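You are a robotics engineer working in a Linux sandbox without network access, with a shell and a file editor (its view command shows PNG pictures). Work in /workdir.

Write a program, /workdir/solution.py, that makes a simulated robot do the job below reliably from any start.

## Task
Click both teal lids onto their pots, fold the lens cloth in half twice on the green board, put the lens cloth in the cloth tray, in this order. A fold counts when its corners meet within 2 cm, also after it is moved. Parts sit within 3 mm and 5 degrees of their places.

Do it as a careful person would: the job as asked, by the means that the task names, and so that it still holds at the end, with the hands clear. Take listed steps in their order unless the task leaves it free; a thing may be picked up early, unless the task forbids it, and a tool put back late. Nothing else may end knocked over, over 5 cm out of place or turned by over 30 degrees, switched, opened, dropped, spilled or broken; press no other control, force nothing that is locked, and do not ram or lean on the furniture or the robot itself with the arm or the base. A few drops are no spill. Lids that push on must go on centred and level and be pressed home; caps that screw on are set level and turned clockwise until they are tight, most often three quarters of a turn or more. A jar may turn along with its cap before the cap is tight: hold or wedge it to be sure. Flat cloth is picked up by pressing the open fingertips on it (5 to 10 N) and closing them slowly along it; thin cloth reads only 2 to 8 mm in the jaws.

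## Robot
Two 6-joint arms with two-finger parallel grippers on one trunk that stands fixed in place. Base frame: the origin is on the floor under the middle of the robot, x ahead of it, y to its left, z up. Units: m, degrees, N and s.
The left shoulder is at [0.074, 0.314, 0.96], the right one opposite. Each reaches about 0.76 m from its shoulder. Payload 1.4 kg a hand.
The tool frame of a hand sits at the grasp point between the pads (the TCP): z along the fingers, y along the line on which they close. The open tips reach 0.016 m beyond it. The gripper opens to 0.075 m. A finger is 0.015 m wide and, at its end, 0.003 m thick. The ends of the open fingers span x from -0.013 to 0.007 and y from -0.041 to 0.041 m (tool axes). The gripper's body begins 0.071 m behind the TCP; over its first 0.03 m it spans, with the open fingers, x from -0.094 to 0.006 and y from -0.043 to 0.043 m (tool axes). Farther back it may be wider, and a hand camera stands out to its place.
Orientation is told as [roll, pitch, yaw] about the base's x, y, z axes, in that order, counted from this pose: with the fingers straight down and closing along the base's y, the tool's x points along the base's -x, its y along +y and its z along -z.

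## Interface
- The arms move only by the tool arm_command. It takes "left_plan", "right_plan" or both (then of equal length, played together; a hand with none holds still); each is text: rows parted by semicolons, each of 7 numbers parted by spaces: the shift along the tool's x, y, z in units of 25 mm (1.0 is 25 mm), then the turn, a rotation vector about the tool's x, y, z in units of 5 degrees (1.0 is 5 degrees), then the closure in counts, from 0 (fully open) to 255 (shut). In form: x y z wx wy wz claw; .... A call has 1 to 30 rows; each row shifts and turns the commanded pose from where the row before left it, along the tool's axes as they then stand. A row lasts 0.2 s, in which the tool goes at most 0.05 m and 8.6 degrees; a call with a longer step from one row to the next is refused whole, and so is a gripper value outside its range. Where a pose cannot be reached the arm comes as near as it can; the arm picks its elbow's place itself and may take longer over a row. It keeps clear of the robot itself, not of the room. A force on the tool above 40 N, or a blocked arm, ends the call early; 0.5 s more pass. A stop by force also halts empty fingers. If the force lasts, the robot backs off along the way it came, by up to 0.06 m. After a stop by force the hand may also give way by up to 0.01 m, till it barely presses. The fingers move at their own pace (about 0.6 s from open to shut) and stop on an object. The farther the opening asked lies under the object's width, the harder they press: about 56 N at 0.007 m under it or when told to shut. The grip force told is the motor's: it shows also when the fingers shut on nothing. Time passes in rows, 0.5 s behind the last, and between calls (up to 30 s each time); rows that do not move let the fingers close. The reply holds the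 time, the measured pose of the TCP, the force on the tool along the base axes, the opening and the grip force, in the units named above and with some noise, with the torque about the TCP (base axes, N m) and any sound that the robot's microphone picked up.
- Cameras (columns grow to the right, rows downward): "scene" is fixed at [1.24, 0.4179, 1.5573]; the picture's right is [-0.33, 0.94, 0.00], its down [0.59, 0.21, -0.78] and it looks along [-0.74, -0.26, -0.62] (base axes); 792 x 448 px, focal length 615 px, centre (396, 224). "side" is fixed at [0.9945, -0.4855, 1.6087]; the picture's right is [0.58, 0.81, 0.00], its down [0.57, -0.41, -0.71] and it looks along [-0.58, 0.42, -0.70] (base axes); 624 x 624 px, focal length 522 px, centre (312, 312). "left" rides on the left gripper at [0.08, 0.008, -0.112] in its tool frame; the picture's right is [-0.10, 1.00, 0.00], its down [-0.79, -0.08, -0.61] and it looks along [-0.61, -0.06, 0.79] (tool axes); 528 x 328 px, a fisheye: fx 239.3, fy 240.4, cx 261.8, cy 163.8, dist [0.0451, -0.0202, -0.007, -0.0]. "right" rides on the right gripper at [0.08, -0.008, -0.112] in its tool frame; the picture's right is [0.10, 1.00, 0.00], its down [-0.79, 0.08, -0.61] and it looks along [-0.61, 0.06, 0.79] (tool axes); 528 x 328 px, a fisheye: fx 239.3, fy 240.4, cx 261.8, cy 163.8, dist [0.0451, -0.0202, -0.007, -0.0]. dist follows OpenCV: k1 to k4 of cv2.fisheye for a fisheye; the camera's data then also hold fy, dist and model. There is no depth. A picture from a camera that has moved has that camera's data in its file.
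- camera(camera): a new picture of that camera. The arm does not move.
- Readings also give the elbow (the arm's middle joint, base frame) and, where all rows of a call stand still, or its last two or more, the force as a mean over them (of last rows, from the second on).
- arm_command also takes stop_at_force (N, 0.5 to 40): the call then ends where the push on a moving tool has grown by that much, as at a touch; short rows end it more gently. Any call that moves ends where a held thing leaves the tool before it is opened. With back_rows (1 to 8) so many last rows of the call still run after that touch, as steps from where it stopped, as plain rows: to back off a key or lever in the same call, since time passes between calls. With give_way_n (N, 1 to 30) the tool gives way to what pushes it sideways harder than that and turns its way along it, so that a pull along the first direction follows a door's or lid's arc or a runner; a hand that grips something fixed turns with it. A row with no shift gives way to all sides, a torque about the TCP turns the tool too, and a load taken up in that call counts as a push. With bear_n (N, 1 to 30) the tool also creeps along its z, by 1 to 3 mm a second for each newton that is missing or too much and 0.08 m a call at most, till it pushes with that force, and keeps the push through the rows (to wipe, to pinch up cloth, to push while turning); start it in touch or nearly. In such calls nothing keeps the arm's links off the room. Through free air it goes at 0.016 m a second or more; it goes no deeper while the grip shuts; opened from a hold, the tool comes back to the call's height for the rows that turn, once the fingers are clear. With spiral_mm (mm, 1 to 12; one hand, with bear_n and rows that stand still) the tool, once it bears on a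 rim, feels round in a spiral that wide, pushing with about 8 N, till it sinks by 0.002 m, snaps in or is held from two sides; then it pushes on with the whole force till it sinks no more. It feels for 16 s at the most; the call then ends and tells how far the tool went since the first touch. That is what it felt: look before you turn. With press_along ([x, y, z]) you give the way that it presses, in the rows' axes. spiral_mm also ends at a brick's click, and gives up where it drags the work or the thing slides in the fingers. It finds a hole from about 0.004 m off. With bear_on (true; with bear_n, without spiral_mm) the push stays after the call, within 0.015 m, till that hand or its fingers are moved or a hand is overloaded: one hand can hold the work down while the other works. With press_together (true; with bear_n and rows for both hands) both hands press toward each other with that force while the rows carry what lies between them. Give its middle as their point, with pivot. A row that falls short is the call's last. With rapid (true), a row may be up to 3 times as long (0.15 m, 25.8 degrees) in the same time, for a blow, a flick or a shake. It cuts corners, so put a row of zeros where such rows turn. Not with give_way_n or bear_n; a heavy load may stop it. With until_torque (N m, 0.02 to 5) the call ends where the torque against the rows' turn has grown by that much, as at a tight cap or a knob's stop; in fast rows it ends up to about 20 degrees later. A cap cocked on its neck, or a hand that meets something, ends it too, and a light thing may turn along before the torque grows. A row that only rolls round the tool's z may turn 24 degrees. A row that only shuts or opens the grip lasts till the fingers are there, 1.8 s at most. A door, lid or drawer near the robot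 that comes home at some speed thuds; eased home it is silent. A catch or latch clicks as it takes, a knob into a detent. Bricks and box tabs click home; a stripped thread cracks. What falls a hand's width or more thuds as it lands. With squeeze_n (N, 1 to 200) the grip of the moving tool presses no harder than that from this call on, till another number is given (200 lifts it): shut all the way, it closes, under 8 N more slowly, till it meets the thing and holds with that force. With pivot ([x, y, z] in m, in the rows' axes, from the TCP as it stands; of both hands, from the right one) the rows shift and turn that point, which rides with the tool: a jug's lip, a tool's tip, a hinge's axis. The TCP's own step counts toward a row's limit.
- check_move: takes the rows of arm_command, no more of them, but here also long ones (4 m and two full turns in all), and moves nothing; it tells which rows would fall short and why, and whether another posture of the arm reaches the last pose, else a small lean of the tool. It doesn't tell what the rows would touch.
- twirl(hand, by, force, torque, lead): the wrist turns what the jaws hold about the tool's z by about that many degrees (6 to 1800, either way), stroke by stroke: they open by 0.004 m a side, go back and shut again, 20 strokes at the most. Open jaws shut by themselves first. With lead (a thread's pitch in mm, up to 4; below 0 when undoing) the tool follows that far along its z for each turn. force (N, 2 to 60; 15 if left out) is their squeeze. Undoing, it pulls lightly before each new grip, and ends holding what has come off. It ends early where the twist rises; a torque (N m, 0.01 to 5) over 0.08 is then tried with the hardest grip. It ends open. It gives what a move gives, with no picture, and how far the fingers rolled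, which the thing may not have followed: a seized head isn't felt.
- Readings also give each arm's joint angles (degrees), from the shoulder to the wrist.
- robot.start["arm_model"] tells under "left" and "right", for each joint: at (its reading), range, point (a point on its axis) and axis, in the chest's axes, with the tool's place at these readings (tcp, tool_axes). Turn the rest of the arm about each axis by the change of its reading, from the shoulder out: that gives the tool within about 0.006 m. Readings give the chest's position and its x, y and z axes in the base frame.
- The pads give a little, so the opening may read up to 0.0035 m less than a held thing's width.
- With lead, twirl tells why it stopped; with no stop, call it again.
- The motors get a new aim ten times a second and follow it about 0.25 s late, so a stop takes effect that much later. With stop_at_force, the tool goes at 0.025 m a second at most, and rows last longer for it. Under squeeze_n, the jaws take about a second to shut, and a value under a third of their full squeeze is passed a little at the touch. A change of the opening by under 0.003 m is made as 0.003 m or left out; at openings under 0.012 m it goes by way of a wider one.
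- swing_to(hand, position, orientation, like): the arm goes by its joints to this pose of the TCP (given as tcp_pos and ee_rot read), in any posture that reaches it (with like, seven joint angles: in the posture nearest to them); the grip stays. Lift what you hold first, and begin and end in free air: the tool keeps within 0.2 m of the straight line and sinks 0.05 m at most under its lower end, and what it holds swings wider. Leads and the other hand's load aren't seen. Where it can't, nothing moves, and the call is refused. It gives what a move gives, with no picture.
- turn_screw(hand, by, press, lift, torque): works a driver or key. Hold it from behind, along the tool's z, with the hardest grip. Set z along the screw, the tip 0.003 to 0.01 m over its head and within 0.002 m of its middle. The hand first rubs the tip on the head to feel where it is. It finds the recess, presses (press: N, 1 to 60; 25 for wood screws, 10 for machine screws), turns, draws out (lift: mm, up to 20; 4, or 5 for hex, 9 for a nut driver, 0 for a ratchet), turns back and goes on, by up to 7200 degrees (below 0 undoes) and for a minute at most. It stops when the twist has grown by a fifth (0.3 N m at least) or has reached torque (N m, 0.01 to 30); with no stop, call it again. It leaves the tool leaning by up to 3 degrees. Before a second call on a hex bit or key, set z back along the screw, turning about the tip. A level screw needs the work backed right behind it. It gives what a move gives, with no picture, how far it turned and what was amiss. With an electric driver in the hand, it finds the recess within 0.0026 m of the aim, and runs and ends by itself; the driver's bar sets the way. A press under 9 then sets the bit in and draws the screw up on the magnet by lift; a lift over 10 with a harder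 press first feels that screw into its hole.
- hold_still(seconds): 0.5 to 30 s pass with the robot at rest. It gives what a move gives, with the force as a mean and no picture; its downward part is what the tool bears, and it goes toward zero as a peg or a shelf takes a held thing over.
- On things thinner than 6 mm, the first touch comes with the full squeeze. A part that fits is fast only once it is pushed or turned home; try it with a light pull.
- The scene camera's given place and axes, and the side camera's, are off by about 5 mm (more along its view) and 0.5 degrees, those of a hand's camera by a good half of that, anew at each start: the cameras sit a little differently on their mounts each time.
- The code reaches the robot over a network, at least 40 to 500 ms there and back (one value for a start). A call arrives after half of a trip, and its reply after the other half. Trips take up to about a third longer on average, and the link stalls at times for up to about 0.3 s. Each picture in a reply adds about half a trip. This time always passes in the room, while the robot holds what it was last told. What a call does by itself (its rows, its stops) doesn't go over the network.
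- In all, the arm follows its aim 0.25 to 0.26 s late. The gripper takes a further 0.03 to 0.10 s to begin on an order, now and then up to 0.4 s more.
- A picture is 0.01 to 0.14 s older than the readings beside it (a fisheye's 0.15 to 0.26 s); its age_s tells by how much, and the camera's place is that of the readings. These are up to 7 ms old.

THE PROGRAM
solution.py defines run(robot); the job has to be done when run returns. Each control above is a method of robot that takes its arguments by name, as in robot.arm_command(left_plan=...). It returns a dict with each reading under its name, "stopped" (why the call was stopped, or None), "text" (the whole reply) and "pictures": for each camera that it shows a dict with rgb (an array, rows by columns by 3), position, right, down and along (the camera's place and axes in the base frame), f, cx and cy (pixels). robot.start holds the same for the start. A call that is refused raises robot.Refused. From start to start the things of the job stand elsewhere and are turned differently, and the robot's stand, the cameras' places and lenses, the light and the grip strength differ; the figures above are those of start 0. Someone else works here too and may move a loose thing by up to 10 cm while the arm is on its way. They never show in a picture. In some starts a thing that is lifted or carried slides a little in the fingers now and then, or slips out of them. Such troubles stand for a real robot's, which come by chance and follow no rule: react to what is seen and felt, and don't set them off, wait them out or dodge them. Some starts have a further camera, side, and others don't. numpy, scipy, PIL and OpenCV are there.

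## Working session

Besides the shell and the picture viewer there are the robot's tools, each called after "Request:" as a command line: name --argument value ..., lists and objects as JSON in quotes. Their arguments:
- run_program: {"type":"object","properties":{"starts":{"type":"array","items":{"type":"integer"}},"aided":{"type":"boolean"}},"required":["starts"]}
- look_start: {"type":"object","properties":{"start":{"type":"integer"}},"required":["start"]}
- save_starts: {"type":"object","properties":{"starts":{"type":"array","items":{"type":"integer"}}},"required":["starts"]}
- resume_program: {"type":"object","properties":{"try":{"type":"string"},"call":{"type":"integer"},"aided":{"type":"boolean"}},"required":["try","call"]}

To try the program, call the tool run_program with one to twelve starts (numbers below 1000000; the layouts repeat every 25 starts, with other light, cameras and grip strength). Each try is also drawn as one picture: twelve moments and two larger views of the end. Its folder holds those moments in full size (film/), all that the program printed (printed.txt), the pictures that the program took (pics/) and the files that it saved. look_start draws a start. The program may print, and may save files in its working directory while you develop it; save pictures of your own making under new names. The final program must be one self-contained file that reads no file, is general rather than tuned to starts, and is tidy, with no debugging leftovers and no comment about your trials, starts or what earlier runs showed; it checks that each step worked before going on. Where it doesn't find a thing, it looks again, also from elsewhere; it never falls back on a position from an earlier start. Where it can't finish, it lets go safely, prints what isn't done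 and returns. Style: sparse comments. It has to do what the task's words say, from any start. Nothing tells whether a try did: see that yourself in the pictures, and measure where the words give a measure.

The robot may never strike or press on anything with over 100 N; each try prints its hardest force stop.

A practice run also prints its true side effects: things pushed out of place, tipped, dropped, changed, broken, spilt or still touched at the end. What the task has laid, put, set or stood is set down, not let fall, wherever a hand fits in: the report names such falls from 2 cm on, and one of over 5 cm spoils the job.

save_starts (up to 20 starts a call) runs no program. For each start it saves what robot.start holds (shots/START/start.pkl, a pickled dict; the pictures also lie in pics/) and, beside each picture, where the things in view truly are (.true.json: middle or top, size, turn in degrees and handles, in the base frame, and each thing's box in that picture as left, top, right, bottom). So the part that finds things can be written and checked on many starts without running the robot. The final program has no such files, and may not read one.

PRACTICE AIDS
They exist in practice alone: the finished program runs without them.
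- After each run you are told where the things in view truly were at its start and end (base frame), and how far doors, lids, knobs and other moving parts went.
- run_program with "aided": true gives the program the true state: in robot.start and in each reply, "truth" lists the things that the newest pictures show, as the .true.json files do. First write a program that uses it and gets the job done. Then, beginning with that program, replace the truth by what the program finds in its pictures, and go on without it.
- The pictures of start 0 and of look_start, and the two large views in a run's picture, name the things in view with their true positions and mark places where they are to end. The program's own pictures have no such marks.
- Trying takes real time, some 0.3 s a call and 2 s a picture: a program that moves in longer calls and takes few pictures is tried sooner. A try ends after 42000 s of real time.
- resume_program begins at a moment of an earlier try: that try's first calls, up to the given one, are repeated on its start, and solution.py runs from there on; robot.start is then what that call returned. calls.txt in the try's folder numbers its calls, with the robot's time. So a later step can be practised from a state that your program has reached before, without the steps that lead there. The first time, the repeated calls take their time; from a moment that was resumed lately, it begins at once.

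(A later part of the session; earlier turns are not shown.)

```bash
cd /workdir/dev; cat src/f_cloth.py
```

```text
# ---------------------------------------------------------------- handling the cloth

class Slip(Trouble):
    """The cloth is not held or does not lie as meant; another try may do better."""


def leaning(hand, p, yaw, tilt=0.0):
    """Pose with the fingertips at p and about that yaw and tilt, leaning outward no more than reach asks."""
    out = heading(hand, p)
    R = aim(np.clip(wrap(yaw - out), -100, 100), tilt)
    poses = [with_tip_at(p, rot_z(out) @ rot_y(-lean) @ R) for lean in np.r_[0:100:2.5, 0:-40:-2.5]]
    return max(poses, key=lambda pose: min(leeway(hand, *pose), 4))


def touching(p, R):
    """Pose in which the lowest edge of the fingers' ends lies at p."""
    return p - R @ (TIP + vec(min(0.01, -R[2, 0] * 0.07), 0, 0)), R


def rolled(p, yaw, roll, tilt):
    """Pose of the left hand with the fingers leaning right of that yaw by roll, or by more if reach asks."""
    poses = [with_tip_at(p, rot_z(yaw) @ rot_x(-lean) @ aim(0, tilt)) for lean in np.arange(roll, 61, 2.5)]
    return max(poses, key=lambda pose: min(leeway("left", *pose), 3))


def least_tilt(hand, xy, yaw, least=0.0):
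    for tilt in np.arange(least, 41, 2.5):
        if all(leeway(hand, *touching(at(xy, z), aim(yaw, tilt))) > 1 for z in (TABLE_Z, BOARD_Z + 0.03)):
            return tilt
    return np.inf


def level_grip(hand, xy, ridges, turn=0.0):
    """Place, yaw and tilt for level jaws that pinch up a ridge along one of these bearings and can then turn."""
    out = heading(hand, xy)
    yaws = np.add.outer(ridges, np.arange(-180, 180, 7.5))
    costs = (2 * np.abs(wrap(yaws - np.c_[ridges], 180)) + np.maximum(np.abs(wrap(yaws + turn - out)) - 90, 0)
             + np.abs(wrap(yaws - out)) / 20 + 5 * np.c_[:len(ridges)])
    for yaw in yaws.ravel()[np.argsort(costs.ravel())]:
        if least_tilt(hand, xy, yaw) < 45:
            return xy, wrap(yaw), least_tilt(hand, xy, yaw)
    raise Slip("the cloth is out of reach")


class Handling:
    """Pinches, carries and lays the cloth. A hand's pull is the bearing along which the cloth leaves it."""

    ROLL, TILT = 40, 36

    def __init__(self, arms, board, pots=()):
        self.arms, self.board, self.pots = arms, board, pots
        self.attempt, self.chance = 0, np.random.default_rng(0)
        self.held = {}  # For each hand that holds, its yaw less its pull.
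        self.shape = None

    def see(self, hand=None, near=None, level=None):
        """The outline in the scene camera's picture, and in one that a free hand takes from above."""
        arms = self.arms
        maps = [cloth_map(arms.look("scene"), self.board, level)]
        if hand:
            arms.swing({hand: overhead(arms, hand, at(Shape(maps).middle if near is None else near, BOARD_Z), 0.3)})
            maps.append(cloth_map(arms.look(hand), self.board, level))
        self.shape = Shape(maps)
        return self.shape

    def see_again(self, hand):
        return Shape([cloth_map(self.arms.look(hand), self.board)], self.shape)

    def spot(self, x, y, height):
        return at(self.board.place((x, y)), BOARD_Z + height)

    def holds(self, hand):
        return self.arms.width(hand) > 0.0005

    def check(self, stopped=None):
        if stopped or not all(self.holds(hand) for hand in self.held):
            raise Slip(stopped or "the cloth is not in the fingers")

    def toe(self, hand):
        p, R = self.arms.pose(hand)
        return p + R @ (TIP + vec(0.01, 0, 0))

    def shut(self, hands, force):
        """Press the open fingertips on the cloth and close them slowly."""
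        arms = self.arms
        for rows in (5, 1, 1):
            arms.press({hand: -force * UP for hand in hands}, pace=2)
            if not arms.grip({hand: 0.0 for hand in hands}, rows, squeeze_n=200):
                break
            arms.opening.update({hand: arms.width(hand) for hand in hands})
        arms.relax(*hands)

    def footing(self, shape, xy, yaw, width, margin):
        """The nearest place where both open fingertips come down on cloth and on one level, if there is one."""
        steps = np.mgrid[-8:9, -8:9].reshape(2, -1).T * 0.004
        for step in steps[np.argsort(norm(steps))]:
            toes = xy + step + np.outer((-1, 1), toward(yaw + 90)) * (width / 2 - 0.003)
            beyond = self.board.beyond(toes)
            if shape.depth(toes).min() > margin and (beyond.max() < -0.005 or beyond.min() > 0.008):
                return xy + step
        return None

    def pinch(self, grips, marks, pulls, width=0.04):
        """grips hold for each hand the place, yaw and tilt of its jaws, and marks the corner that the place goes by."""
        arms, places = self.arms, {}

        def above(rise):
            return {hand: touching(at(places[hand], self.board.height(places[hand]) + rise), aim(yaw, tilt))
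                    for hand, (_, yaw, tilt) in grips.items()}

        for force, margin in ((7, 0.002), (10, 0.006), (13, 0.012)):
            self.check(arms.swing({hand: (*leaning(hand, at(xy, BOARD_Z + 0.08), yaw, tilt), width)
                                   for hand, (xy, yaw, tilt) in grips.items()}))
            for hand, (xy, yaw, _) in grips.items():
                shape = self.see_again(hand)
                shift = min((tip.place - marks[hand] for tip in shape.tips()), key=norm, default=np.ones(2))
                places[hand] = self.footing(shape, xy + shift * (norm(shift) < 0.03), yaw, width, margin)
                if places[hand] is None:
                    raise Slip("the cloth is not where it was")
            self.check(arms.move({hand: [pose] for hand, pose in above(0.018).items()}, step=0.03, rest=1))
            arms.settle(above(0.015), 0.0015, 2)
            arms.move({hand: [pose] for hand, pose in above(0.003).items()}, step=0.008)
            self.shut(grips, force)
            offs = {h: mm(arms.pose(h)[0] - above(0)[h][0]) for h in grips}  # DEBUG
            arms.move({hand: [pose] for hand, pose in above(0.025).items()}, step=0.012, rest=1)
            for h in grips: log(self, 'pinch', h[0], 'yaw', round(grips[h][1]), 'tilt', grips[h][2], 'shift', mm(places[h] - grips[h][0]), 'off', offs[h], 'w', arms.width(h))  # DEBUG
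            self.held.update({hand: yaw - pulls[hand] for hand, (_, yaw, _) in grips.items() if self.holds(hand)})
            grips = {hand: grip for hand, grip in grips.items() if hand not in self.held}
            if not grips:
                return
        raise Slip("the cloth would not be pinched up")

    def pull(self, hand):
        return bearing(self.arms.aimed(hand)[1][:, 1]) - 90 - self.held[hand]

    def pose(self, hand, p, pull):
        return leaning(hand, p, pull + self.held[hand])

    def carry(self, paths, step=0.03, rest=0):
        """paths hold for each hand a list of the fingertips' places and pulls."""
        self.check(self.arms.move({hand: [self.pose(hand, *point) for point in path] for hand, path in paths.items()},
                                  step=step, rest=rest))

    def let_go(self, *hands, back=(0, 0), width=0.03):
        """Open, draw the fingers back and up out of the cloth, and park."""
        arms = self.arms
        arms.grip({hand: width for hand in hands}, 3)
        arms.move({hand: [(*self.pose(hand, arms.tip(hand) + at(back, rise), self.pull(hand)), opening)
                          for rise, opening in ((0.015, width), (0.04, 0.045), (0.08, 0.045))]
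                   for hand in hands}, step=0.025)
        for hand in hands:
            del self.held[hand]
        arms.park(*hands)

    def set_down(self):
        """Lower whatever is still held onto the bench, and clear the hands."""
        arms = self.arms
        self.held = {hand: 0.0 for hand in HANDS if arms.opening[hand] == 0 and self.holds(hand)}
        for hand in HANDS:
            if hand not in self.held:
                p, R = arms.aimed(hand)
                arms.go(hand, (p, R, 0.03), (at(p, max(p[2], 0.87)), R))
                arms.park(hand)
        if len(self.held) == 1:
            hand, = self.held
            if arms.tip(hand)[2] > BOARD_Z + 0.06:
                arms.go(hand, *(self.pose(hand, p, self.pull(hand)) for p in (
                    at(arms.tip(hand), 1.15), self.spot(-0.04, 0.1, 0.36), self.spot(-0.08, -0.08, 0.03))), step=0.03)
        if self.held:
            arms.move({hand: [self.pose(hand, at(arms.tip(hand), BOARD_Z + 0.012), self.pull(hand))]
                       for hand in self.held}, step=0.02)
            self.let_go(*self.held)

    def lay(self, length, end, span, aside=0.0):
        """Lift the cloth taut between hands that far apart, and trail it toward the robot till they are at that depth."""
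        left, right = self.arms.tip("left"), self.arms.tip("right")
        middle, way, yaw = (left + right) / 2, bearing(left - right), self.board.yaw + 90
        height = length + 0.03
        far = min(end + 1.3 * height, 0.17)

        def taut(path):
            return {hand: [(p + sense * at(toward(line), 0) * span / 2, line + 90 + 90 * sense) for p, line in path]
                    for hand, sense in (("left", 1), ("right", -1))}

        self.carry(taut([(middle + 0.25 * length * UP, way), (middle + 0.75 * length * UP, way + 0.3 * wrap(yaw - way)),
                         (self.spot((far + end) / 2, aside, height + 0.01), yaw), (self.spot(far, aside, height), yaw)]), rest=3)
        note(self, 'hung', 'span', mm(span), mm(self.span()), np.round(self.arms.force('left') - self.arms.force('right')))  # DEBUG
        self.carry(taut([(self.spot(far + (end - far) * t, aside, height + (0.01 - height) * t), yaw)
                         for t in (0.25, 0.5, 0.75, 1)]), rest=1)

    def span(self):
        return norm(self.arms.tip("left") - self.arms.tip("right"))

    def take_faces(self, x, width):
        """Bring one finger under what juts over the board's left edge, and close the other on top of it."""
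        arms, hand = self.arms, "left"

        def pose(out, z, opening=width):
            p = at(self.board.place((x - 0.008, BOARD_HALF[1] + out)), TABLE_Z + z)
            R = rolled(p, self.board.yaw, self.ROLL, self.TILT)[1]
            return (*touching(p - R[:, 1] * opening / 2, R), opening)

        self.check(arms.swing({hand: pose(0.028, 0.11)}) or arms.go(hand, pose(0.028, 0.02), rest=1))
        arms.settle({hand: pose(0.028, 0.015)}, 0.001, 2)
        arms.go(hand, pose(0.028, 0.003), step=0.006)
        arms.press({hand: -2 * UP})
        z = (arms.pose(hand)[0] - pose(0.028, 0)[0])[2] + 0.001
        arms.relax(hand)
        arms.go(hand, pose(0.028, z), pose(0.001, z), step=0.008, rest=1)
        arms.settle({hand: pose(0, z)}, 0.001, 2)
        off = mm(arms.pose(hand)[0] - pose(0, z)[0]); arms.look(hand); arms.look('scene')  # DEBUG
        arms.go(hand, pose(0, z + 0.013), pose(-0.005, z + 0.016, 0.6 * width), pose(-0.008, z + 0.017, 0.012),
                pose(-0.008, z + 0.017, 0), step=0.005, rest=3)
        arms.grip({hand: 0.0}, squeeze_n=200)
        log(self, 'faces z', mm(z), off, 'w', arms.width(hand)); arms.look(hand)  # DEBUG
        if not self.holds(hand):
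            raise Slip("the fingers did not get under the cloth")
        self.held[hand] = 0.0

    def slip_out(self, hand):
        """Open a flat grip and draw the fingers back along themselves."""
        self.arms.grip({hand: 0.012}, 3)
        del self.held[hand]
        p, R = self.arms.aimed(hand)
        self.arms.go(hand, (p - 0.03 * R[:, 2], R), step=0.01)


class Cloth(Handling):
    """Spreads the cloth, folds it twice and lays it in the tray; what goes wrong is begun anew."""

    CREASE_X, OVERHANG = 0.375, 0.011

    def run(self, tries=12):
        for self.attempt in range(tries):
            try:
                self.spread()
                self.halve()
                self.quarter()
                self.put_away()
                return
            except Slip as slip:
                note(self, 'SLIP', slip)  # DEBUG
                self.set_down()
                if self.arms.robot.t > LIMIT: return  # DEBUG
        raise Trouble("the cloth would not fold neatly")

    # ------------------------------------------------------------ spreading

    def pinch_corner(self, hand, tip, sides, pull, later):
        """A ridge along one of its edges leaves a corner smooth."""
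        grip = level_grip(hand, tip.place + 0.033 * tip.inward, [bearing(tip.inward) + 45 * s for s in sides], later - pull)
        self.pinch({hand: grip}, {hand: tip.place}, {hand: pull})

    def trail(self):
        """Hang the cloth from the right hand and draw it over the board, till a square corner trails within reach."""
        arms, depth, way, length = self.arms, -0.065, self.board.yaw + 90, 0.43
        first = np.clip(0.14 - 0.5 * self.board.centre[1], 0.14, 0.23)
        for turn in (0, -45, -90, 25):
            here, yaw = arms.tip("right"), self.pull("right") + self.held["right"]
            start = self.spot(depth, first, length + 0.06)
            self.check(arms.go("right", *(leaning("right", at(here + (start - here) * t, z), yaw)
                                          for t, z in ((0, 0.88), (0.15, 1.05), (0.4, start[2]))), step=0.03))
            yaw = np.clip(wrap(way + self.held["right"] + turn), -45, 70)
            self.check(arms.swing({"right": leaning("right", start, yaw)}, rest=3))
            path = [self.spot(depth, first - y * (length + 0.05), 0.02 + z * length)
                    for y, z in ((0, 1), (0.15, 0.88), (0.4, 0.7), (0.6, 0.48), (0.8, 0.25), (1, 0))]
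            self.check(arms.go("right", *(leaning("right", p, yaw) for p in path), step=0.03, rest=1))
            tip = self.see("left", self.board.place((depth, first - 0.15))).farthest(way)
            note(self, 'trail', tipinfo(self, tip, 'right'))  # DEBUG
            x, length_out = self.board.local(tip.place)[0], norm(tip.place - arms.tip("right")[:2])
            reached = x > -0.15 and least_tilt("left", tip.place + 0.033 * tip.inward, bearing(tip.inward) + 45) < 34
            if reached and length_out > 0.32 and 62 < tip.angle < 112 and min(tip.runs) > 0.03:
                self.held["right"] = yaw - way
                return tip
            arms.park("left")
            if length_out < 0.27:
                break
            depth = np.clip(depth - 0.5 * (x + 0.07), -0.13, 0.0)
        raise Slip("no corner came out")

    def first_tip(self, hand):
        """A square corner near the robot, if there is one; a new try may begin elsewhere."""
        def cost(tip):
            place = tip.place + 0.033 * tip.inward
            return (norm(tip.place) + max(abs(tip.angle - 90) - 15, 0) / 100 + self.chance.uniform(0, 0.2) * bool(self.attempt)
                    + 10 * max(-0.16 - self.board.local(place)[0], 0) * bool(self.attempt)
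                    + 10 * max(norm(place - BASE[hand][:2]) - 0.58, 0) + sum(norm(place - pot) < 0.08 for pot in self.pots))

        return min(self.see(hand).tips() + [self.shape.farthest(180)], key=cost)

    def fetch(self):
        """Bring the cloth back from the left side of the bench."""
        tip = self.first_tip("left")
        note(self, 'fetch', tipinfo(self, tip))  # DEBUG
        self.pinch_corner("left", tip, [-1, 1], bearing(tip.inward), bearing(tip.inward))
        self.set_down()

    def far_corners(self, least):
        corners = [self.shape.farthest(self.board.yaw + sense * 45) for sense in (1, -1)]
        square = all(abs(tip.angle - 90) < 20 for tip in corners) and self.shape.area > least * SIDE ** 2
        note(self, 'flat', 'area', round(self.shape.area / SIDE ** 2, 2), 'across', mm(norm(corners[0].place - corners[1].place)), *[tipinfo(self, t) for t in corners])  # DEBUG
        return corners if square and abs(norm(corners[0].place - corners[1].place) - SIDE) < 0.016 else None

    def spread(self):
        """Each hanging brings out a further corner, till the hands hold two that are neighbours."""
        arms = self.arms
        if self.board.local(self.see().middle)[1] > 0.15:
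            self.fetch()
        tip = self.first_tip("right")
        note(self, 'first', tipinfo(self, tip))  # DEBUG
        self.pinch_corner("right", tip, [-1, 1], bearing(tip.inward), 90)
        tip = self.trail()
        self.pinch_corner("left", tip, [1], bearing(tip.inward), -90)
        aside = np.clip(-0.09 - self.board.centre[1], -0.07, -0.01)
        self.lay(0.21, -0.16, np.clip(0.37, self.span() + 0.01, self.span() + 0.06), aside)
        self.let_go("right")
        tip = self.see().farthest(self.board.yaw)
        note(self, 'triangle', tipinfo(self, tip, 'left'))  # DEBUG
        self.pinch_corner("right", tip, [-1, 1], bearing(tip.inward) - 45, 90)
        self.held["left"] -= 45
        for _ in range(2):
            self.lay(0.29, -0.18, np.clip(0.285, self.span() + 0.005, self.span() + 0.035))
            self.see()
            if self.far_corners(0.6):
                break
        self.let_go(*HANDS)

    # ------------------------------------------------------------ folding

    def halve(self):
        """Hang the flat cloth from the middles of its sides and lay it down doubled."""
        shape, corners, middles = self.see(), self.far_corners(0.72), {}
        if not corners:
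            raise Slip("the cloth did not spread flat")
        corners = dict(zip(HANDS, corners))
        for (hand, tip), sense in zip(corners.items(), (1, -1)):
            rim = [shape.along(tip.index, sense * length) for length in np.arange(0.1, 0.3, TOP.cell)]
            middles[hand] = min(rim, key=lambda p: abs(norm(p - tip.place) - SIDE / 2))
        line = middles["left"] - middles["right"]
        way = bearing(line)
        self.pinch({hand: level_grip(hand, middles[hand] - sense * 0.023 * unit(line), [way], self.board.yaw + 90 - way)
                    for hand, sense in zip(HANDS, (1, -1))}, {hand: tip.place for hand, tip in corners.items()},
                   {"left": way + 180, "right": way}, 0.045)
        span, depth = self.span() + 0.008, max(self.CREASE_X - self.board.centre[0], -0.14)
        aside = BOARD_HALF[1] + self.OVERHANG - SIDE / 2
        for _ in range(3):
            self.lay(0.14, depth, span, aside)
            box = Box(self.see(level=PILE_Z).rim, self.board.yaw)
            excess = self.board.local(box.centre)[1] + SIDE / 2 - BOARD_HALF[1] - self.OVERHANG
            note(self, 'layed', 'excess', mm(excess), boxinfo(self, box))  # DEBUG
            if abs(excess) < 0.003:
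                break
            aside -= np.clip(excess, -0.015, 0.015)
        self.let_go(*HANDS, back=-0.04 * toward(self.board.yaw), width=0.018)

    def jutting(self, box):
        """Depth of the middle of a box's left end, and how far that juts over the board's edge."""
        x, y = self.board.local(box.place((0, box.half[1])))
        return x, y - BOARD_HALF[1]

    def quarter(self):
        """Take the doubled cloth's left end, draw it out till its middle juts over the edge, and turn it back."""
        arms, hand, board = self.arms, "left", self.board
        box = Box(self.see(hand, level=PILE_Z).rim, board.yaw)
        x, jut = self.jutting(box)
        note(self, 'half', boxinfo(self, box), 'jut', mm(jut))  # DEBUG
        if np.abs(2 * box.half - (SIDE / 2, SIDE)).max() > 0.018 or box.ragged > 0.012:
            raise Slip("the first fold is uneven")
        self.take_faces(x, 0.03)
        half, (aside, reach) = box.half[1], box.local(arms.tip(hand))
        outward, start = at(toward(board.yaw + 90), 0), arms.tip(hand)
        tip = at(start + 0.07 * outward, BOARD_Z + 0.085)
        self.check(arms.go(hand, rolled(at(start + 0.01 * outward, BOARD_Z + 0.06), board.yaw, self.ROLL, self.TILT), step=0.02))
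        for part in (0.8, 1, 1):
            self.check(arms.go(hand, rolled(tip, board.yaw, self.ROLL, self.TILT), step=0.02, rest=1))
            arms.settle({hand: rolled(tip, board.yaw, self.ROLL, self.TILT)}, 0.002, 1)
            rim = self.see(level=PILE_Z).rim
            box = Box(rim[board.local(rim)[:, 1] < BOARD_HALF[1] - 0.06], board.yaw)
            end = box.place((0, -box.half[1]))
            draw = BOARD_HALF[1] + self.OVERHANG + 0.002 - SIDE / 2 - board.local(end)[1]
            note(self, 'drawn', mm(board.local(end)), round(box.yaw - board.yaw), mm(2 * box.half[0]), mm(box.ragged), 'tip', mm(board.local(arms.tip(hand))))  # DEBUG
            if draw < 0.003:
                break
            tip = tip + part * draw * outward
        self.flip(Board(end + half * toward(box.yaw + 90), box.yaw), aside, reach)

    def flip(self, fold, aside, reach):
        arms, hand = self.arms, "left"
        path = [rolled(at(fold.place((aside, -y * reach)), BOARD_Z + z * reach), fold.yaw, roll, tilt) for y, z, roll, tilt in (
            (-0.55, 0.7, 30, 38), (-0.35, 0.85, 15, 42), (0, 0.98, -5, 46),
            (0.35, 0.9, -15, 50), (0.58, 0.55, -20, 50), (0.84, 0.27, -25, 50), (1, 0.13, -30, 50))]
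        self.check(arms.go(hand, *path, step=0.02, rest=1))
        arms.settle({hand: path[-1]}, 0.002, 2)
        note(self, 'laid', 'off', mm(fold.local(arms.tip(hand)) - (aside, -reach)), 'reach', mm(reach), 'roll', round(np.degrees(np.arcsin(path[-1][1][2, 1]))) * -1)  # DEBUG
        p, R = arms.aimed(hand)
        arms.follow({hand: [(p - at(toward(fold.yaw + 90), 0) * w / 2, R, w) for w in (0.01, 0.02, 0.03)]})
        del self.held[hand]
        arms.go(hand, (arms.aimed(hand)[0] - 0.04 * R[:, 2], R), rolled(arms.tip(hand) + 0.09 * UP, fold.yaw, 10, self.TILT), step=0.015)
        box = Box(self.see(hand, level=PILE_Z).rim, self.board.yaw); note(self, 'quarter', boxinfo(self, box), 'jut', mm(self.jutting(box)[1]))  # DEBUG
        arms.park(hand)

    # ------------------------------------------------------------ putting away

    def take_packet(self):
        box = Box(self.see("left", level=PILE_Z).rim, self.board.yaw)
        x, jut = self.jutting(box)
        note(self, 'quarter', boxinfo(self, box), 'jut', mm(jut))  # DEBUG
        if np.abs(2 * box.half - SIDE / 2).max() > 0.018 or box.ragged > 0.01:
            raise Slip("the second fold is uneven")
        self.take_faces(x, 0.045)

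    def drag_in(self, tray):
        """Draw the cloth flat past the pots and over the rim; hung up, it would curl and fan out."""
        arms, hand, board = self.arms, "left", self.board
        x = board.local(arms.tip(hand))[0]
        lane = min(x, min(board.local(pot)[0] for pot in self.pots) - 0.11)
        legs = [[(self.spot((x + lane) / 2, 0.19, 0.03), board.yaw + 15), (self.spot(lane, 0.23, 0.03), board.yaw + 10), (self.spot(lane, 0.3, 0.035), board.yaw)],
                [(at(tray.place((0, -0.12)), tray.floor + 0.05), tray.yaw), (at(tray.place((0, -0.04)), tray.floor + 0.045), tray.yaw)],
                [(at(tray.place((0, 0.04)), tray.floor + 0.035), tray.yaw), (at(tray.place((0, 0.075)), tray.floor + 0.025), tray.yaw)]]
        for leg, roll in zip(legs, (40, 40, 30)):
            self.check(arms.go(hand, *(rolled(p, yaw, roll, self.TILT) for p, yaw in leg), step=0.02, rest=1))
            arms.settle({hand: rolled(*leg[-1], roll, self.TILT)}, 0.003, 2)
            note(self, 'hang')  # DEBUG
        note(self, 'laid', mm(tray.local(arms.tip(hand))), cams=[hand])  # DEBUG
        arms.grip({hand: 0.014}, 3)
        del self.held[hand]
        p, R = arms.aimed(hand)
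        arms.go(hand, (p - 0.03 * R[:, 2], R), (p - 0.04 * R[:, 2] + 0.06 * UP, R), step=0.012)

    def put_away(self):
        arms = self.arms
        tray = search(arms, "left", LEFT_PLACES[::-1], find_tray, "the cloth tray")
        self.take_packet()
        self.drag_in(tray)
        self.report(tray)  # DEBUG

    def report(self, tray):  # DEBUG
        arms = self.arms; box = Box(self.see("left", tray.centre).rim, tray.yaw)  # DEBUG
        note(self, 'tray', boxinfo(self, box), 'in tray', mm(tray.local(box.centre)), 'truly', mm(tray.local(cloth_truth(arms.robot)['centre'])))  # DEBUG
        arms.park("left")  # DEBUG
```

```bash
cd /workdir/dev; cat src/b_robot.py src/d_see.py src/dbg.py src/g_u.py; cat b
```

```text
# ---------------------------------------------------------------- the robot

class Arms:
    """Moves the hands through true poses and takes pictures with corrected cameras."""

    def __init__(self, robot):
        self.robot = robot
        self.reply = robot.start
        self.models = {hand: ArmModel(hand, robot.start) for hand in HANDS}
        self.fixed = [name for name in robot.start["pictures"] if name not in HANDS]
        self.fixed_poses = {}
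        self.asked = {hand: self.reading(hand) for hand in HANDS}
        self.opening = {hand: FULL_WIDTH if self.width(hand) > 0.07 else 0.0 for hand in HANDS}
        self.push = {hand: np.zeros(3) for hand in HANDS}
        self.heard = ""

    def reading(self, hand):
        turn = Rotation.from_euler("xyz", self.reply[hand + "_ee_rot"], degrees=True).as_matrix()
        return np.array(self.reply[hand + "_tcp_pos"], float), turn @ DOWN

    def pose(self, hand):
        return self.models[hand].true(*self.reading(hand))

    def aimed(self, hand):
        return self.models[hand].true(*self.asked[hand])

    def tip(self, hand):
        p, R = self.pose(hand)
        return p + R @ TIP

    def width(self, hand):
        return self.reply[hand + "_width"]

    def force(self, hand):
        return np.array(self.reply.get(hand + "_mean force", self.reply[hand + "_force"]), float)

    def correct(self, name, view):
        if name in HANDS:
            view.tool = self.models[name].true_tool(*view.told)
            view.p, view.R = self.models[name].true_camera(*view.told)
        elif name in self.fixed_poses:
            view.p, view.R = self.fixed_poses[name]
        return view

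    def look(self, name):
        if name in HANDS:
            # A picture is older than the readings beside it, so the soft arm has to come to rest first.
            self.reply = self.robot.hold_still(seconds=0.7)
        return self.correct(name, View(self.robot.camera(camera=name)["pictures"][name]))

    def send(self, rows, **options):
        plans = {hand + "_plan": ";".join(
            " ".join(f"{v:.4f}" for v in np.r_[shift / 0.025, np.degrees(turn) / 5])
            + f" {round(255 * (1 - opening / FULL_WIDTH))}" for shift, turn, opening in steps)
            for hand, steps in rows.items()}
        self.reply = self.robot.arm_command(**plans, **options)
        self.heard += str(self.reply.get("heard", ""))
        short = [f"out of reach in {why}" for key, why in self.reply.items() if "out of reach" in key]
        stopped = self.reply["stopped"] or (short[0] if short else None)
        for hand, steps in rows.items():
            self.opening[hand] = steps[-1][2]
            if stopped:
                self.asked[hand], self.push[hand] = self.reading(hand), np.zeros(3)
        return stopped

    def follow(self, paths, skips=4, **options):
        """Play lists of (position, axes, opening), one row each; returns why it stopped, if it did."""
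        now, steps = {hand: self.asked[hand] for hand in paths}, []
        for row in zip(*paths.values()):
            ends = {hand: self.models[hand].read(*goal[:2]) for hand, goal in zip(paths, row)}
            count = max(rows_needed(now[hand], ends[hand], 0.049, 8.4) for hand in paths)
            steps += [{hand: (*between(now[hand], ends[hand], i / count), goal[2]) for hand, goal in zip(paths, row)}
                      for i in range(1, count + 1)]
            now = ends
        now = dict(self.asked)
        for first in range(0, len(steps), 30):
            rows = {hand: [] for hand in paths}
            for step in steps[first:first + 30]:
                for hand, (P, Q, opening) in step.items():
                    p, R = now[hand]
                    rows[hand].append((R.T @ (P - p), rot_log(R.T @ Q), opening))
                    now[hand] = P, Q
            stopped = self.send(rows, **options)
            if stopped: self.robot.say('STOP', stopped[:90], [self.width(h) for h in paths])  # DEBUG
            if not stopped:
                continue
            # The way goes on past a pose out of reach, and after a loose fold has dropped out of the jaws.
            short = stopped.startswith("out of reach")
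            if short or "left the tool" in stopped and all(self.width(hand) > 0.0005 for hand in paths):
                row = int(re.search(r"\d+", stopped)[0])
                rest = steps[first + (row + 2 if short else max(row - 1, 1)):] or steps[-1:] * (row + first < len(steps))
                if rest and skips:
                    return self.follow({hand: [(*self.models[hand].true(*step[hand][:2]), step[hand][2]) for step in rest]
                                        for hand in paths}, skips - 1, **options)
                if all(norm(steps[-1][hand][0] - self.reading(hand)[0]) < 0.015 for hand in paths):
                    return None
            return stopped
        for hand in paths:
            # The commanded pose is not told, so its estimate is drawn toward the readings.
            off = norm(now[hand][0] - self.reading(hand)[0]) + 1e-6
            self.asked[hand] = between(now[hand], self.reading(hand), max(0.25, 1 - 0.003 / off))
        return None

    def move(self, goals, step=0.04, turn=7.5, rest=0, **options):
        """Straight legs through goals, which hold for each hand a list of (position, axes[, opening])."""
        paths = {hand: [] for hand in goals}
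        now = {hand: (*self.aimed(hand), self.opening[hand]) for hand in goals}
        for leg in zip(*goals.values()):
            count = max(rows_needed(now[hand], goal, step, turn) for hand, goal in zip(goals, leg))
            for hand, goal in zip(goals, leg):
                opening = goal[2] if len(goal) > 2 else now[hand][2]
                paths[hand] += [(*between(now[hand], goal, i / count), opening) for i in range(1, count + 1)]
                now[hand] = (goal[0], goal[1], opening)
        return self.follow({hand: path + path[-1:] * rest for hand, path in paths.items()}, **options)

    def go(self, hand, *goals, **options):
        return self.move({hand: goals}, **options)

    def settle(self, goals, within=0.001, tries=3):
        """Make up for what the soft joints leave the hands short of their poses."""
        for _ in range(tries):
            rows = {}
            for hand, goal in goals.items():
                (p, R), (P, Q) = self.reading(hand), self.models[hand].read(*goal[:2])
                shift, turn = R.T @ (P - p), rot_log(R.T @ Q)
                if within < norm(shift) < 0.03:
                    rows[hand] = [(0.85 * shift, 0.6 * turn.clip(-0.05, 0.05), self.opening[hand])]
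            if not rows or self.send(rows):
                break
        for hand in goals:
            self.asked[hand] = self.reading(hand)

    def grip(self, openings, rows=1, **options):
        """Change the openings evenly over so many rows, with the arms still."""
        still = np.zeros(3)
        return self.send({hand: [(still, still, w) for w in np.linspace(self.opening[hand], width, rows + 1)[1:]]
                          for hand, width in openings.items()}, **options)

    def press(self, forces, pace=1.5, rest=1):
        """Change the force with which fingertips push on what they touch, by pace newtons a row."""
        forces = {hand: np.zeros(3) + force for hand, force in forces.items()}
        count = min(28, 1 + int(max(norm(force - self.push[hand]) for hand, force in forces.items()) / pace))
        rows = {}
        for hand, force in forces.items():
            ramp = list(np.linspace(self.push[hand], force, count + 1)) + [force] * rest
            poses = [pushing(hand, *self.asked[hand], f) for f in ramp]
            rows[hand] = [(R.T @ (P - p), rot_log(R.T @ Q), self.opening[hand])
                          for (p, R), (P, Q) in zip(poses, poses[1:])]
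            self.push[hand] = force
        return self.send(rows)

    def relax(self, *hands):
        self.press({hand: 0 for hand in hands}, pace=4, rest=0)
        self.asked.update({hand: self.reading(hand) for hand in hands})

    def swing(self, goals, rest=0):
        """Go to poses along straight lines in the joints, which keeps within their ranges."""
        joints = {hand: (inverse(hand, *self.aimed(hand))[0], inverse(hand, *goal[:2])[0])
                  for hand, goal in goals.items()}

        def sweep(count):
            return {hand: [forward(hand, a + (b - a) * t)[:2] for t in np.linspace(0, 1, count + 1)]
                    for hand, (a, b) in joints.items()}

        paths = sweep(max(rows_needed(a, b, 0.045 / 8, 7.8 / 8)
                          for path in sweep(8).values() for a, b in zip(path, path[1:])))
        openings = {hand: goal[2] if len(goal) > 2 else self.opening[hand] for hand, goal in goals.items()}
        return self.follow({hand: [(*pose, openings[hand]) for pose in path[1:] + path[-1:] * rest]
                            for hand, path in paths.items()})

    def park(self, *hands):
        """Draw hands back beside the trunk, out of the cameras' way."""
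        self.swing({hand: forward(hand, vec(25 if hand == "left" else -25, -22, 118, 58, 0, 0))[:2] for hand in hands})


# ---------------------------------------------------------------- the board and calibration

BENCH = Plan((0.2, -0.8), (0.9, 0.85), 0.003)


class Board:
    half = BOARD_HALF

    def __init__(self, centre, yaw):
        self.centre, self.yaw = np.asarray(centre, float), yaw

    def local(self, xy):
        return (np.asarray(xy)[..., :2] - self.centre) @ rot_z(self.yaw)[:2, :2]

    def place(self, local):
        return self.centre + np.asarray(local) @ rot_z(self.yaw)[:2, :2].T

    def beyond(self, xy):
        return (np.abs(self.local(xy)) - self.half).max(-1)

    def height(self, xy):
        return np.where(self.beyond(xy) < 0, BOARD_Z, TABLE_Z)

    def misfit(self, p, rays):
        """Angles by which rays from p miss the board's edge."""
        steep = np.maximum(-rays[:, 2], 0.05)
        reach = (p[2] - BOARD_Z) / steep
        return self.beyond(p + rays * reach[:, None]) / reach * np.sqrt(steep)


def rough_board(view):
    image, seen = BENCH.draw(view, view.smooth(), BOARD_Z)
    for part in blobs(opened((hues(image)[0] > 0.09) & seen, 4), 0.06 / BENCH.cell ** 2):
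        centre, size, angle = cv2.minAreaRect(outline(part))
        if np.all(np.abs(np.array(size) * BENCH.cell - 0.35) < 0.06):
            return Board(BENCH.place(centre), wrap(angle, 90))
    return None


def board_edge(view, board):
    """Rays, in the camera's axes, to where the board's green top meets the wood."""
    image = view.smooth()
    grid = np.indices(image.shape[:2])[::-1].transpose(1, 2, 0)
    near = board.beyond(view.on_level(grid, BOARD_Z)) < 0.08
    parts = blobs(opened((hues(image)[0] > 0.08) & near, 1), 500)
    if not parts:
        return np.zeros((0, 3))
    points, inner, outer = edge_points(view, parts[0], image[..., 1] - image[..., 0])
    return view.own_rays(points[(hues(inner)[0] > 0.1) & (hues(outer)[0] < -0.09)][::3])


def calibrate(arms, board):
    """Fit the arms' and cameras' errors, and the board's place, to pictures of the board's edge."""
    postures = ((8, 25, 80, 62, -16, -55), (4, 12, 105, 35, -12, -65), (0, 40, 62, 62, 0, 0),
                (-4, 22, 96, 35, 5, 68), (-12, 8, 95, 54, 21, 50), (0, 16, 88, 62, -4, 0))
    shots = []
    for hand in ("right", "left"):
        mirror = vec(1, 1, 1, 1, 1, 1) if hand == "right" else vec(-1, 1, 1, 1, -1, -1)
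        for posture in postures:
            q = mirror * posture + vec(heading(hand, board.centre), 0, 0, 0, 0, 0)
            arms.swing({hand: forward(hand, q)[:2]}, rest=2)
            shots.append((hand, arms.look(hand)))
        arms.park(hand)
    fixed = [(name, arms.look(name)) for name in arms.fixed]
    edges = [board_edge(view, board) for _, view in shots + fixed]

    def unpack(x):
        for k, hand in enumerate(HANDS):
            arms.models[hand].errors = ArmModel.USUAL + ArmModel.SPREAD * x[3 + 15 * k:18 + 15 * k]
        for k, (name, view) in enumerate(fixed):
            shift, turn = x[33 + 6 * k:39 + 6 * k].reshape(2, 3)
            arms.fixed_poses[name] = (view.told[0] + view.told[1] @ (shift * vec(0.005, 0.005, 0.01)),
                                      rot_exp(np.radians(0.5 * turn)) @ view.told[1])
        return Board(board.centre + 0.02 * x[:2], board.yaw + 3 * x[2])

    def misfits(x):
        fitted = unpack(x)
        views = [arms.correct(name, view) for name, view in shots + fixed]
        return [fitted.misfit(view.p, rays @ view.R.T) * view.focal[0] for view, rays in zip(views, edges)]

    def cost(x, scale):
        pixels = np.concatenate(misfits(x))
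        return np.r_[0.35 * np.sign(pixels) * scale * np.sqrt(np.log1p((pixels / scale) ** 2)), x]

    x = np.zeros(33 + 6 * len(fixed))
    for scale in (12, 3, 1.2):
        x = least_squares(cost, x, args=(scale,), max_nfev=12, ftol=1e-3).x
    good = [len(m) > 30 and np.mean(np.abs(m) < 3) > 0.6 for m in misfits(x)]
    return unpack(x), all(sum(g for g, (name, _) in zip(good, shots) if name == hand) >= 5 for hand in HANDS)


# ---------------------------------------------------------------- seeing the cloth

SIDE, PILE_Z = 0.318, BOARD_Z + 0.003
TOP = Plan((0.2, -0.76), (0.86, 0.76), 0.002)


def cloth_map(view, board, level=None):
    """Cells of TOP that a picture shows as cloth, and those that it shows as bare board or wood."""
    beyond = board.beyond(TOP.xy)
    image, seen = TOP.draw(view, view.smooth(0.6), level or board.height(TOP.xy) + 0.002)
    r, g, b = image.transpose(2, 0, 1)
    tint = np.dstack([r - (g + b) / 2, 0.866 * (g - b)]) / (image.max(-1) + 8)[..., None]
    hue, strength = np.degrees(np.arctan2(tint[..., 1], tint[..., 0])), norm(tint)
    glare = r > 244
    warm = seen & (hue > 20) & (hue < 66) & (strength > 0.2)

    def usual(cells, otherwise):
        return np.median(tint[cells], 0) if cells.sum() > 200 else otherwise

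    def off(colour, palest, deepest):
        share = np.clip(tint @ colour / (colour @ colour), palest, deepest)
        return norm(tint - share[..., None] * colour)

    def blueness(t):
        return (1 - t[..., 0] - t[..., 1] / 1.732) / (1.01 - t[..., 0] + t[..., 1] / 1.732)

    wood = usual(warm & (beyond > 0.01) & (strength < np.quantile(strength[warm], 0.97)) & (
        np.abs(board.local(TOP.xy)[..., 0]) < 0.3), 0.38 * toward(36))
    yellow = usual(opened(warm & (hue > bearing(wood) + 4) & (strength > norm(wood) + 0.1), 2),
                   0.58 * toward(bearing(wood) + 11))
    from_cloth, from_wood = off(yellow, 0.55, 1.4), off(wood, 0.1, 1.7)
    on_board = (hue > 20) & (hue < 72) & (strength > 0.17)
    on_wood = (from_cloth < 0.09) & np.where(glare, blueness(tint) < blueness(0.6 * yellow + 0.4 * wood), from_cloth < from_wood)
    cloth = seen & np.where(beyond < -0.005, on_board, on_wood)
    cloth &= r > 0.4 * np.quantile(r[warm], 0.8)
    green = (hue > 80) & (strength > 0.1) & (beyond < 0.005) & (g > 40)
    return cloth, seen & ~cloth & (green | (from_wood < 0.06) & (r > 60) & (strength > 0.12) & (beyond > -0.005))


class Shape:
    """The cloth's outline from above; what any picture shows as bare is left out, and what none shows is as before."""

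    def __init__(self, maps, before=None):
        cloth, bare = (np.any(parts, 0) for parts in zip(*maps))
        if before is not None:
            cloth |= before.mask
        parts = blobs(opened(ndimage.binary_fill_holes(closed(opened(cloth & ~bare, 2), 2)), 2), 0.004 / TOP.cell ** 2)
        if not parts:
            raise Trouble("the cloth could not be found")
        self.mask = parts[0]
        self.area = self.mask.sum() * TOP.cell ** 2
        self.middle = TOP.xy[self.mask].mean(0)
        points = ndimage.gaussian_filter1d(TOP.place(outline(self.mask)), 1.2, axis=0, mode="wrap")[::-1]
        run = np.r_[0, np.cumsum(norm(np.diff(points, axis=0)))]
        self.rim = np.c_[tuple(np.interp(np.arange(0, run[-1], TOP.cell), run, points[:, k]) for k in (0, 1))]

    def depth(self, xy):
        """How far within the outline these places lie."""
        contour = self.rim.astype(np.float32)
        return np.array([cv2.pointPolygonTest(contour, tuple(map(float, p)), True) for p in np.reshape(xy, (-1, 2))])

    def along(self, index, length):
        return self.rim[int(round(index + length / TOP.cell)) % len(self.rim)]

    def tips(self):
        ahead, behind = (unit(np.roll(self.rim, k, 0) - self.rim) for k in (-12, 12))
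        convex = ahead[:, 0] * behind[:, 1] > ahead[:, 1] * behind[:, 0]
        sharp = np.where(convex, (ahead * behind).sum(1), -1)
        peaks = (sharp == ndimage.maximum_filter1d(sharp, 21, mode="wrap")) & (sharp > -0.7)
        return [Tip(self.rim, i) for i in np.flatnonzero(peaks)]

    def farthest(self, way):
        """The tip that lies farthest along that bearing, or the outline's end where it is blunt."""
        end = Tip(self.rim, np.argmax(self.rim @ toward(way)))
        return max(self.tips() + [end], key=lambda tip: tip.place @ toward(way) - 0.02 * (tip is end))


def fit_line(points):
    """A point of the line through these points, and its direction from the first to the last."""
    middle = points.mean(0)
    way = np.linalg.svd(points - middle, full_matrices=False)[2][0]
    return middle, way * np.sign(way @ (points[-1] - points[0]))


def meeting(a, b):
    return a[0] + a[1] * ((b[0] - a[0]) @ across(b[1])) / (a[1] @ across(b[1]) + 1e-9)


class Tip:
    """A point of the outline, with the ways its two edges leave it and how far they run straight."""

    def __init__(self, rim, index):
        self.index = index
        sides = [rim[(index + sense * np.arange(len(rim) // 2)) % len(rim)] for sense in (1, -1)]
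        lines = [fit_line(side[4:20]) for side in sides]
        self.ways = [line[1] for line in lines]
        self.angle = np.degrees(np.arccos(np.clip(self.ways[0] @ self.ways[1], -1, 1)))
        self.inward = unit(self.ways[0] + self.ways[1])
        self.place = meeting(*lines) if norm(meeting(*lines) - rim[index]) < 0.01 else rim[index]
        self.runs = [TOP.cell * next((k for k in range(8, len(side)) if np.abs(
            (side[3:k] - side[3]) @ across(unit(side[k] - side[3]))).max() > 0.003 + k * TOP.cell / 40), len(side))
            for side in sides]


class Box(Board):
    """The rectangle that fits most of an outline, with its yaw near the given one."""

    def __init__(self, rim, yaw):
        angle = cv2.minAreaRect((rim * 1000).astype(np.float32))[2]
        super().__init__((0, 0), yaw + wrap(angle - yaw, 90))
        low, high = self.local(rim).min(0), self.local(rim).max(0)

        def misses(x):
            self.centre, self.half, self.yaw = x[:2], x[2:4], 300 * x[4]
            return self.beyond(rim)

        guess = np.r_[self.place((low + high) / 2), (high - low) / 2 - 0.003, self.yaw / 300]
        self.ragged = np.quantile(np.abs(misses(least_squares(misses, guess, loss="soft_l1", f_scale=0.001).x)), 0.9)
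        self.rim = self.local(rim)

    def span(self, axis, part):
        """Size along an axis, measured that part of the way out along the other."""
        near = self.rim[np.abs(self.rim[:, 1 - axis] - part * self.half[1 - axis]) < 0.02, axis]
        return np.median(near[near > 0]) - np.median(near[near < 0]) if (near > 0).any() and (near < 0).any() else 0.0

import json as _json, pickle as _pickle, os as _os
LIMIT=520
class Spy:
    """Development only: logs calls, keeps the truth and the pictures."""
    def __init__(s,robot):
        s.r=robot; s.start=robot.start; s.Refused=robot.Refused; s.n=0; s.f=open('log.jsonl','w'); s.g=open('notes.txt','w'); s.truth={}; s.keep(robot.start); s.t=robot.start.get('time',0); s.p=open('pics.pkl','wb')
    def keep(s,r):
        new={}
        for t in r.get('truth') or []:
            if 'centre' in t: new.setdefault(t['name'],[]).append(t)
        s.truth.update(new)
    def say(s,*a): print(f'[{s.n}] t{round(s.t)}',*a,file=s.g,flush=True)
    def __getattr__(s,name):
        def f(**k):
            r=getattr(s.r,name)(**k); s.n+=1; s.keep(r); s.t=r.get('time',s.t)
            d={a:b for a,b in r.items() if a not in('pictures','text','truth')}; d['n']=s.n; d['call']=name
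            d['args']={a:(b if not a.endswith('_plan') else b.count(';')+1) for a,b in k.items()}
            d['truth']=[t for n in('lens cloth','teal lid','lens pad holder','green board','cloth tray') for t in s.truth.get(n,[])]
            s.f.write(_json.dumps(d,default=lambda o:np.asarray(o).tolist())+'\n'); s.f.flush()
            return r
        return f
    def lids(s): return [(mm(l['centre']),l['tilt']) for l in s.truth.get('teal lid',[])]
_look=Arms.look
def _keeping(arms,name):
    v=_look(arms,name); spy=arms.robot; d=dict(v.__dict__); d['rgb']=cv2.imencode('.jpg',v.rgb[...,::-1],[cv2.IMWRITE_JPEG_QUALITY,97,cv2.IMWRITE_JPEG_SAMPLING_FACTOR,cv2.IMWRITE_JPEG_SAMPLING_FACTOR_444])[1]
    _pickle.dump((spy.n,name,d),spy.p); spy.p.flush(); return v
Arms.look=_keeping
def mm(v): return np.round(np.asarray(v)*1000).astype(int).tolist()
def cloth_truth(spy): return (spy.truth.get('lens cloth') or [None])[0]
def say_hand(arms,h,t=''):
    r=arms.reply; arms.robot.say(t,h,'tip',mm(arms.tip(h)),'F',r.get(h+'_mean force',r[h+'_force']),'w',r[h+'_width'],r['stopped'] or '')
def log(cl,*a): cl.arms.robot.say('  ',*a)
def tipinfo(cl,tip,hand=None):
    c=cloth_truth(cl.arms.robot); s=f'tip{mm(cl.board.local(tip.place))} a{round(tip.angle)} runs{mm(tip.runs)}'
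    if c: d=norm(true_corners(cl)[:,:2]-cl.board.local(tip.place)); s+=f' c{d.argmin()}:{mm(d.min())}'
    return s+(f' dist{mm(norm(tip.place-cl.arms.tip(hand)[:2]))}' if hand else '')
def boxinfo(cl,b): return f'box{mm(2*b.half)} at{mm(cl.board.local(b.centre))} yaw{b.yaw-cl.board.yaw:.0f} rag{mm(b.ragged)} wx{mm([b.span(0,k) for k in(.6,-.6)])} wy{mm([b.span(1,k) for k in(.6,-.6)])}'
def true_corners(cl):
    spy=cl.arms.robot; P=np.array(cloth_truth(spy)['own_corners']); t=(spy.truth.get('green board') or [None])[0]; B=Board(t['centre'][:2],cl.board.yaw) if t else cl.board
    return np.c_[B.local(P),P[:,2]-BOARD_Z]
def note(cl,t,*more,cams=('scene',)):
    a=cl.arms; spy=a.robot
    if t in('hung','hang','laid','primed','SLIP','straddle','scoop'):
        for c in cams: a.look(c)
    c=cloth_truth(spy); x=''
    if c:
        P=true_corners(cl); k=np.argsort(P[:,1]); x=f"{mm(P[:,:2])}"
        if t in('half','layed'): x=f'pairs {mm(P[k[2]]-P[k[3]])} {mm(P[k[0]]-P[k[1]])} span {mm(P[k[2:],1].mean()-P[k[:2],1].mean())}'
        if t in('quarter','tray','hang','laid','scoop'): Q=P[getattr(cl,'order',[0,1,2,3])]; x=f'GAP {mm(norm(P[:,None]-P[None]).max())} rel {mm((Q-Q.mean(0))[:,:3 if t=="hang" else 2])}'.replace(' ','').replace('GAP','GAP ').replace('rel',' rel')
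        x+=f" open {c['lies_open']} top {mm(c['top_z']-BOARD_Z)}"
    spy.say(t,*more,x,*[f'{h[0]}:w{a.width(h)}' for h in cl.held])
def closeups(cl,b):
    a=cl.arms; K=at(b.place(b.half*(1,-1)),BOARD_Z)
    try: a.swing({'left':(*overhead(a,'left',K,.18),.075)}); a.look('left'); log(cl,'closeup')
    except Trouble: pass
def save_cal(arms,board,key):
    _os.makedirs('/workdir/dev/cal',exist_ok=True)
    _pickle.dump(({h:(m.errors,m.mount) for h,m in arms.models.items()},arms.fixed_poses,board.centre,board.yaw),open(f'/workdir/dev/cal/{key}.pkl','wb'))
def run_key(): return _os.path.basename(_os.getcwd()).split('start')[1].split('_')[0]
def load_cal(robot):
    sh=_pickle.load(open(f'/workdir/shots/{run_key()}/start.pkl','rb'))
    keep=robot.start; robot.start=sh; arms=Arms(robot); robot.start=keep
    if 'left_tcp_pos' not in keep: keep=robot.hold_still(seconds=0.5)
    arms.reply=keep; arms.asked={h:arms.reading(h) for h in HANDS}; arms.opening={h:(0.0 if keep[h+'_finger_force']>3 else min(FULL_WIDTH,arms.width(h))) for h in HANDS}
    m,arms.fixed_poses,c,y=_pickle.load(open(f'/workdir/dev/cal/{run_key()}.pkl','rb'))
    for h in HANDS: arms.models[h].errors,arms.models[h].mount=m[h]
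    return arms,Board(c,y)
def begin(robot):
    spy=Spy(robot)
    if _os.path.exists(f'/workdir/dev/cal/{run_key()}.pkl'):
        arms,board=load_cal(spy)
        if spy.start.get('time',1)==0: arms.park(*HANDS)
    else:
        arms=Arms(spy); board=rough_board(arms.look('scene')); arms.park(*HANDS); board,ok=calibrate(arms,board); spy.say('calibrated',ok); save_cal(arms,board,run_key())
    _pickle.dump((board.centre,board.yaw),open('board.pkl','wb'))
    return arms,board
def guarded(f):
    import traceback
    try: f()
    except Exception: open('notes.txt','a').write('[0] t0 CRASH '+traceback.format_exc()[-600:].replace('\n',' | ')+'\n')

def reheld(cl):
    cl.held={h:0. for h in HANDS if cl.arms.opening[h]==0 and cl.holds(h)}
    cl.arms.look('scene'); t=cl.arms.robot.truth.get('teal lid',[]); cl.pots=[vec(*l['centre'][:2]) for l in t]
def flaps(cl,fold):
    cl.arms.look('scene'); P=np.array(cloth_truth(cl.arms.robot)['own_corners']); return np.c_[fold.local(P),P[:,2]-BOARD_Z]
def flips(cl,variants,aside=.012,reach=.142,half=.16,steps=False):
    a=cl.arms; h='left'; reheld(cl); home=a.aimed(h); B=cl.board
    for name,pts in variants.items():
        rim=cl.see(level=PILE_Z).rim; box=Box(rim[B.local(rim)[:,1]<BOARD_HALF[1]-.06],B.yaw); fold=Board(box.place((0,-box.half[1]))+half*toward(box.yaw+90),box.yaw)
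        P=flaps(cl,fold); k=np.argsort(P[:,1]); out=[]
        path=[rolled(at(fold.place((aside+x,-y*reach)),BOARD_Z+z*reach),fold.yaw+w,r,t) for x,y,z,r,t,w in pts]
        for seg in ([path[:3]]+[[p] for p in path[3:]] if steps else [path]):
            a.go(h,*seg,step=.02,rest=1); P=flaps(cl,fold); tip=np.r_[fold.local(a.tip(h)),a.tip(h)[2]-BOARD_Z]; out.append(mm(P[k[2:]]-tip))
        log(cl,name,'base',mm(P[k[:2],:2]),'tip',mm(tip),str(out).replace(' ',''))
        a.go(h,*path[-2::-1],home,step=.025,rest=1); a.settle({h:home},.002,1)
def chord(xs=(0,0,0,0,0,0,0),rs=(35,25,15,5,0,-5,-10),ts=(25,)*7,ws=(0,)*7,yz=((-.55,.7),(-.35,.85),(0,.98),(.35,.9),(.58,.55),(.84,.27),(1,.13))):
    return [(x,y,z,r,t,w) for x,(y,z),r,t,w in zip(xs,yz,rs,ts,ws)]
#!/bin/bash
cd /workdir/dev; ./build.sh a_geo.py b_robot.py c_lids.py d_see.py f_cloth.py dbg.py "$@"
```

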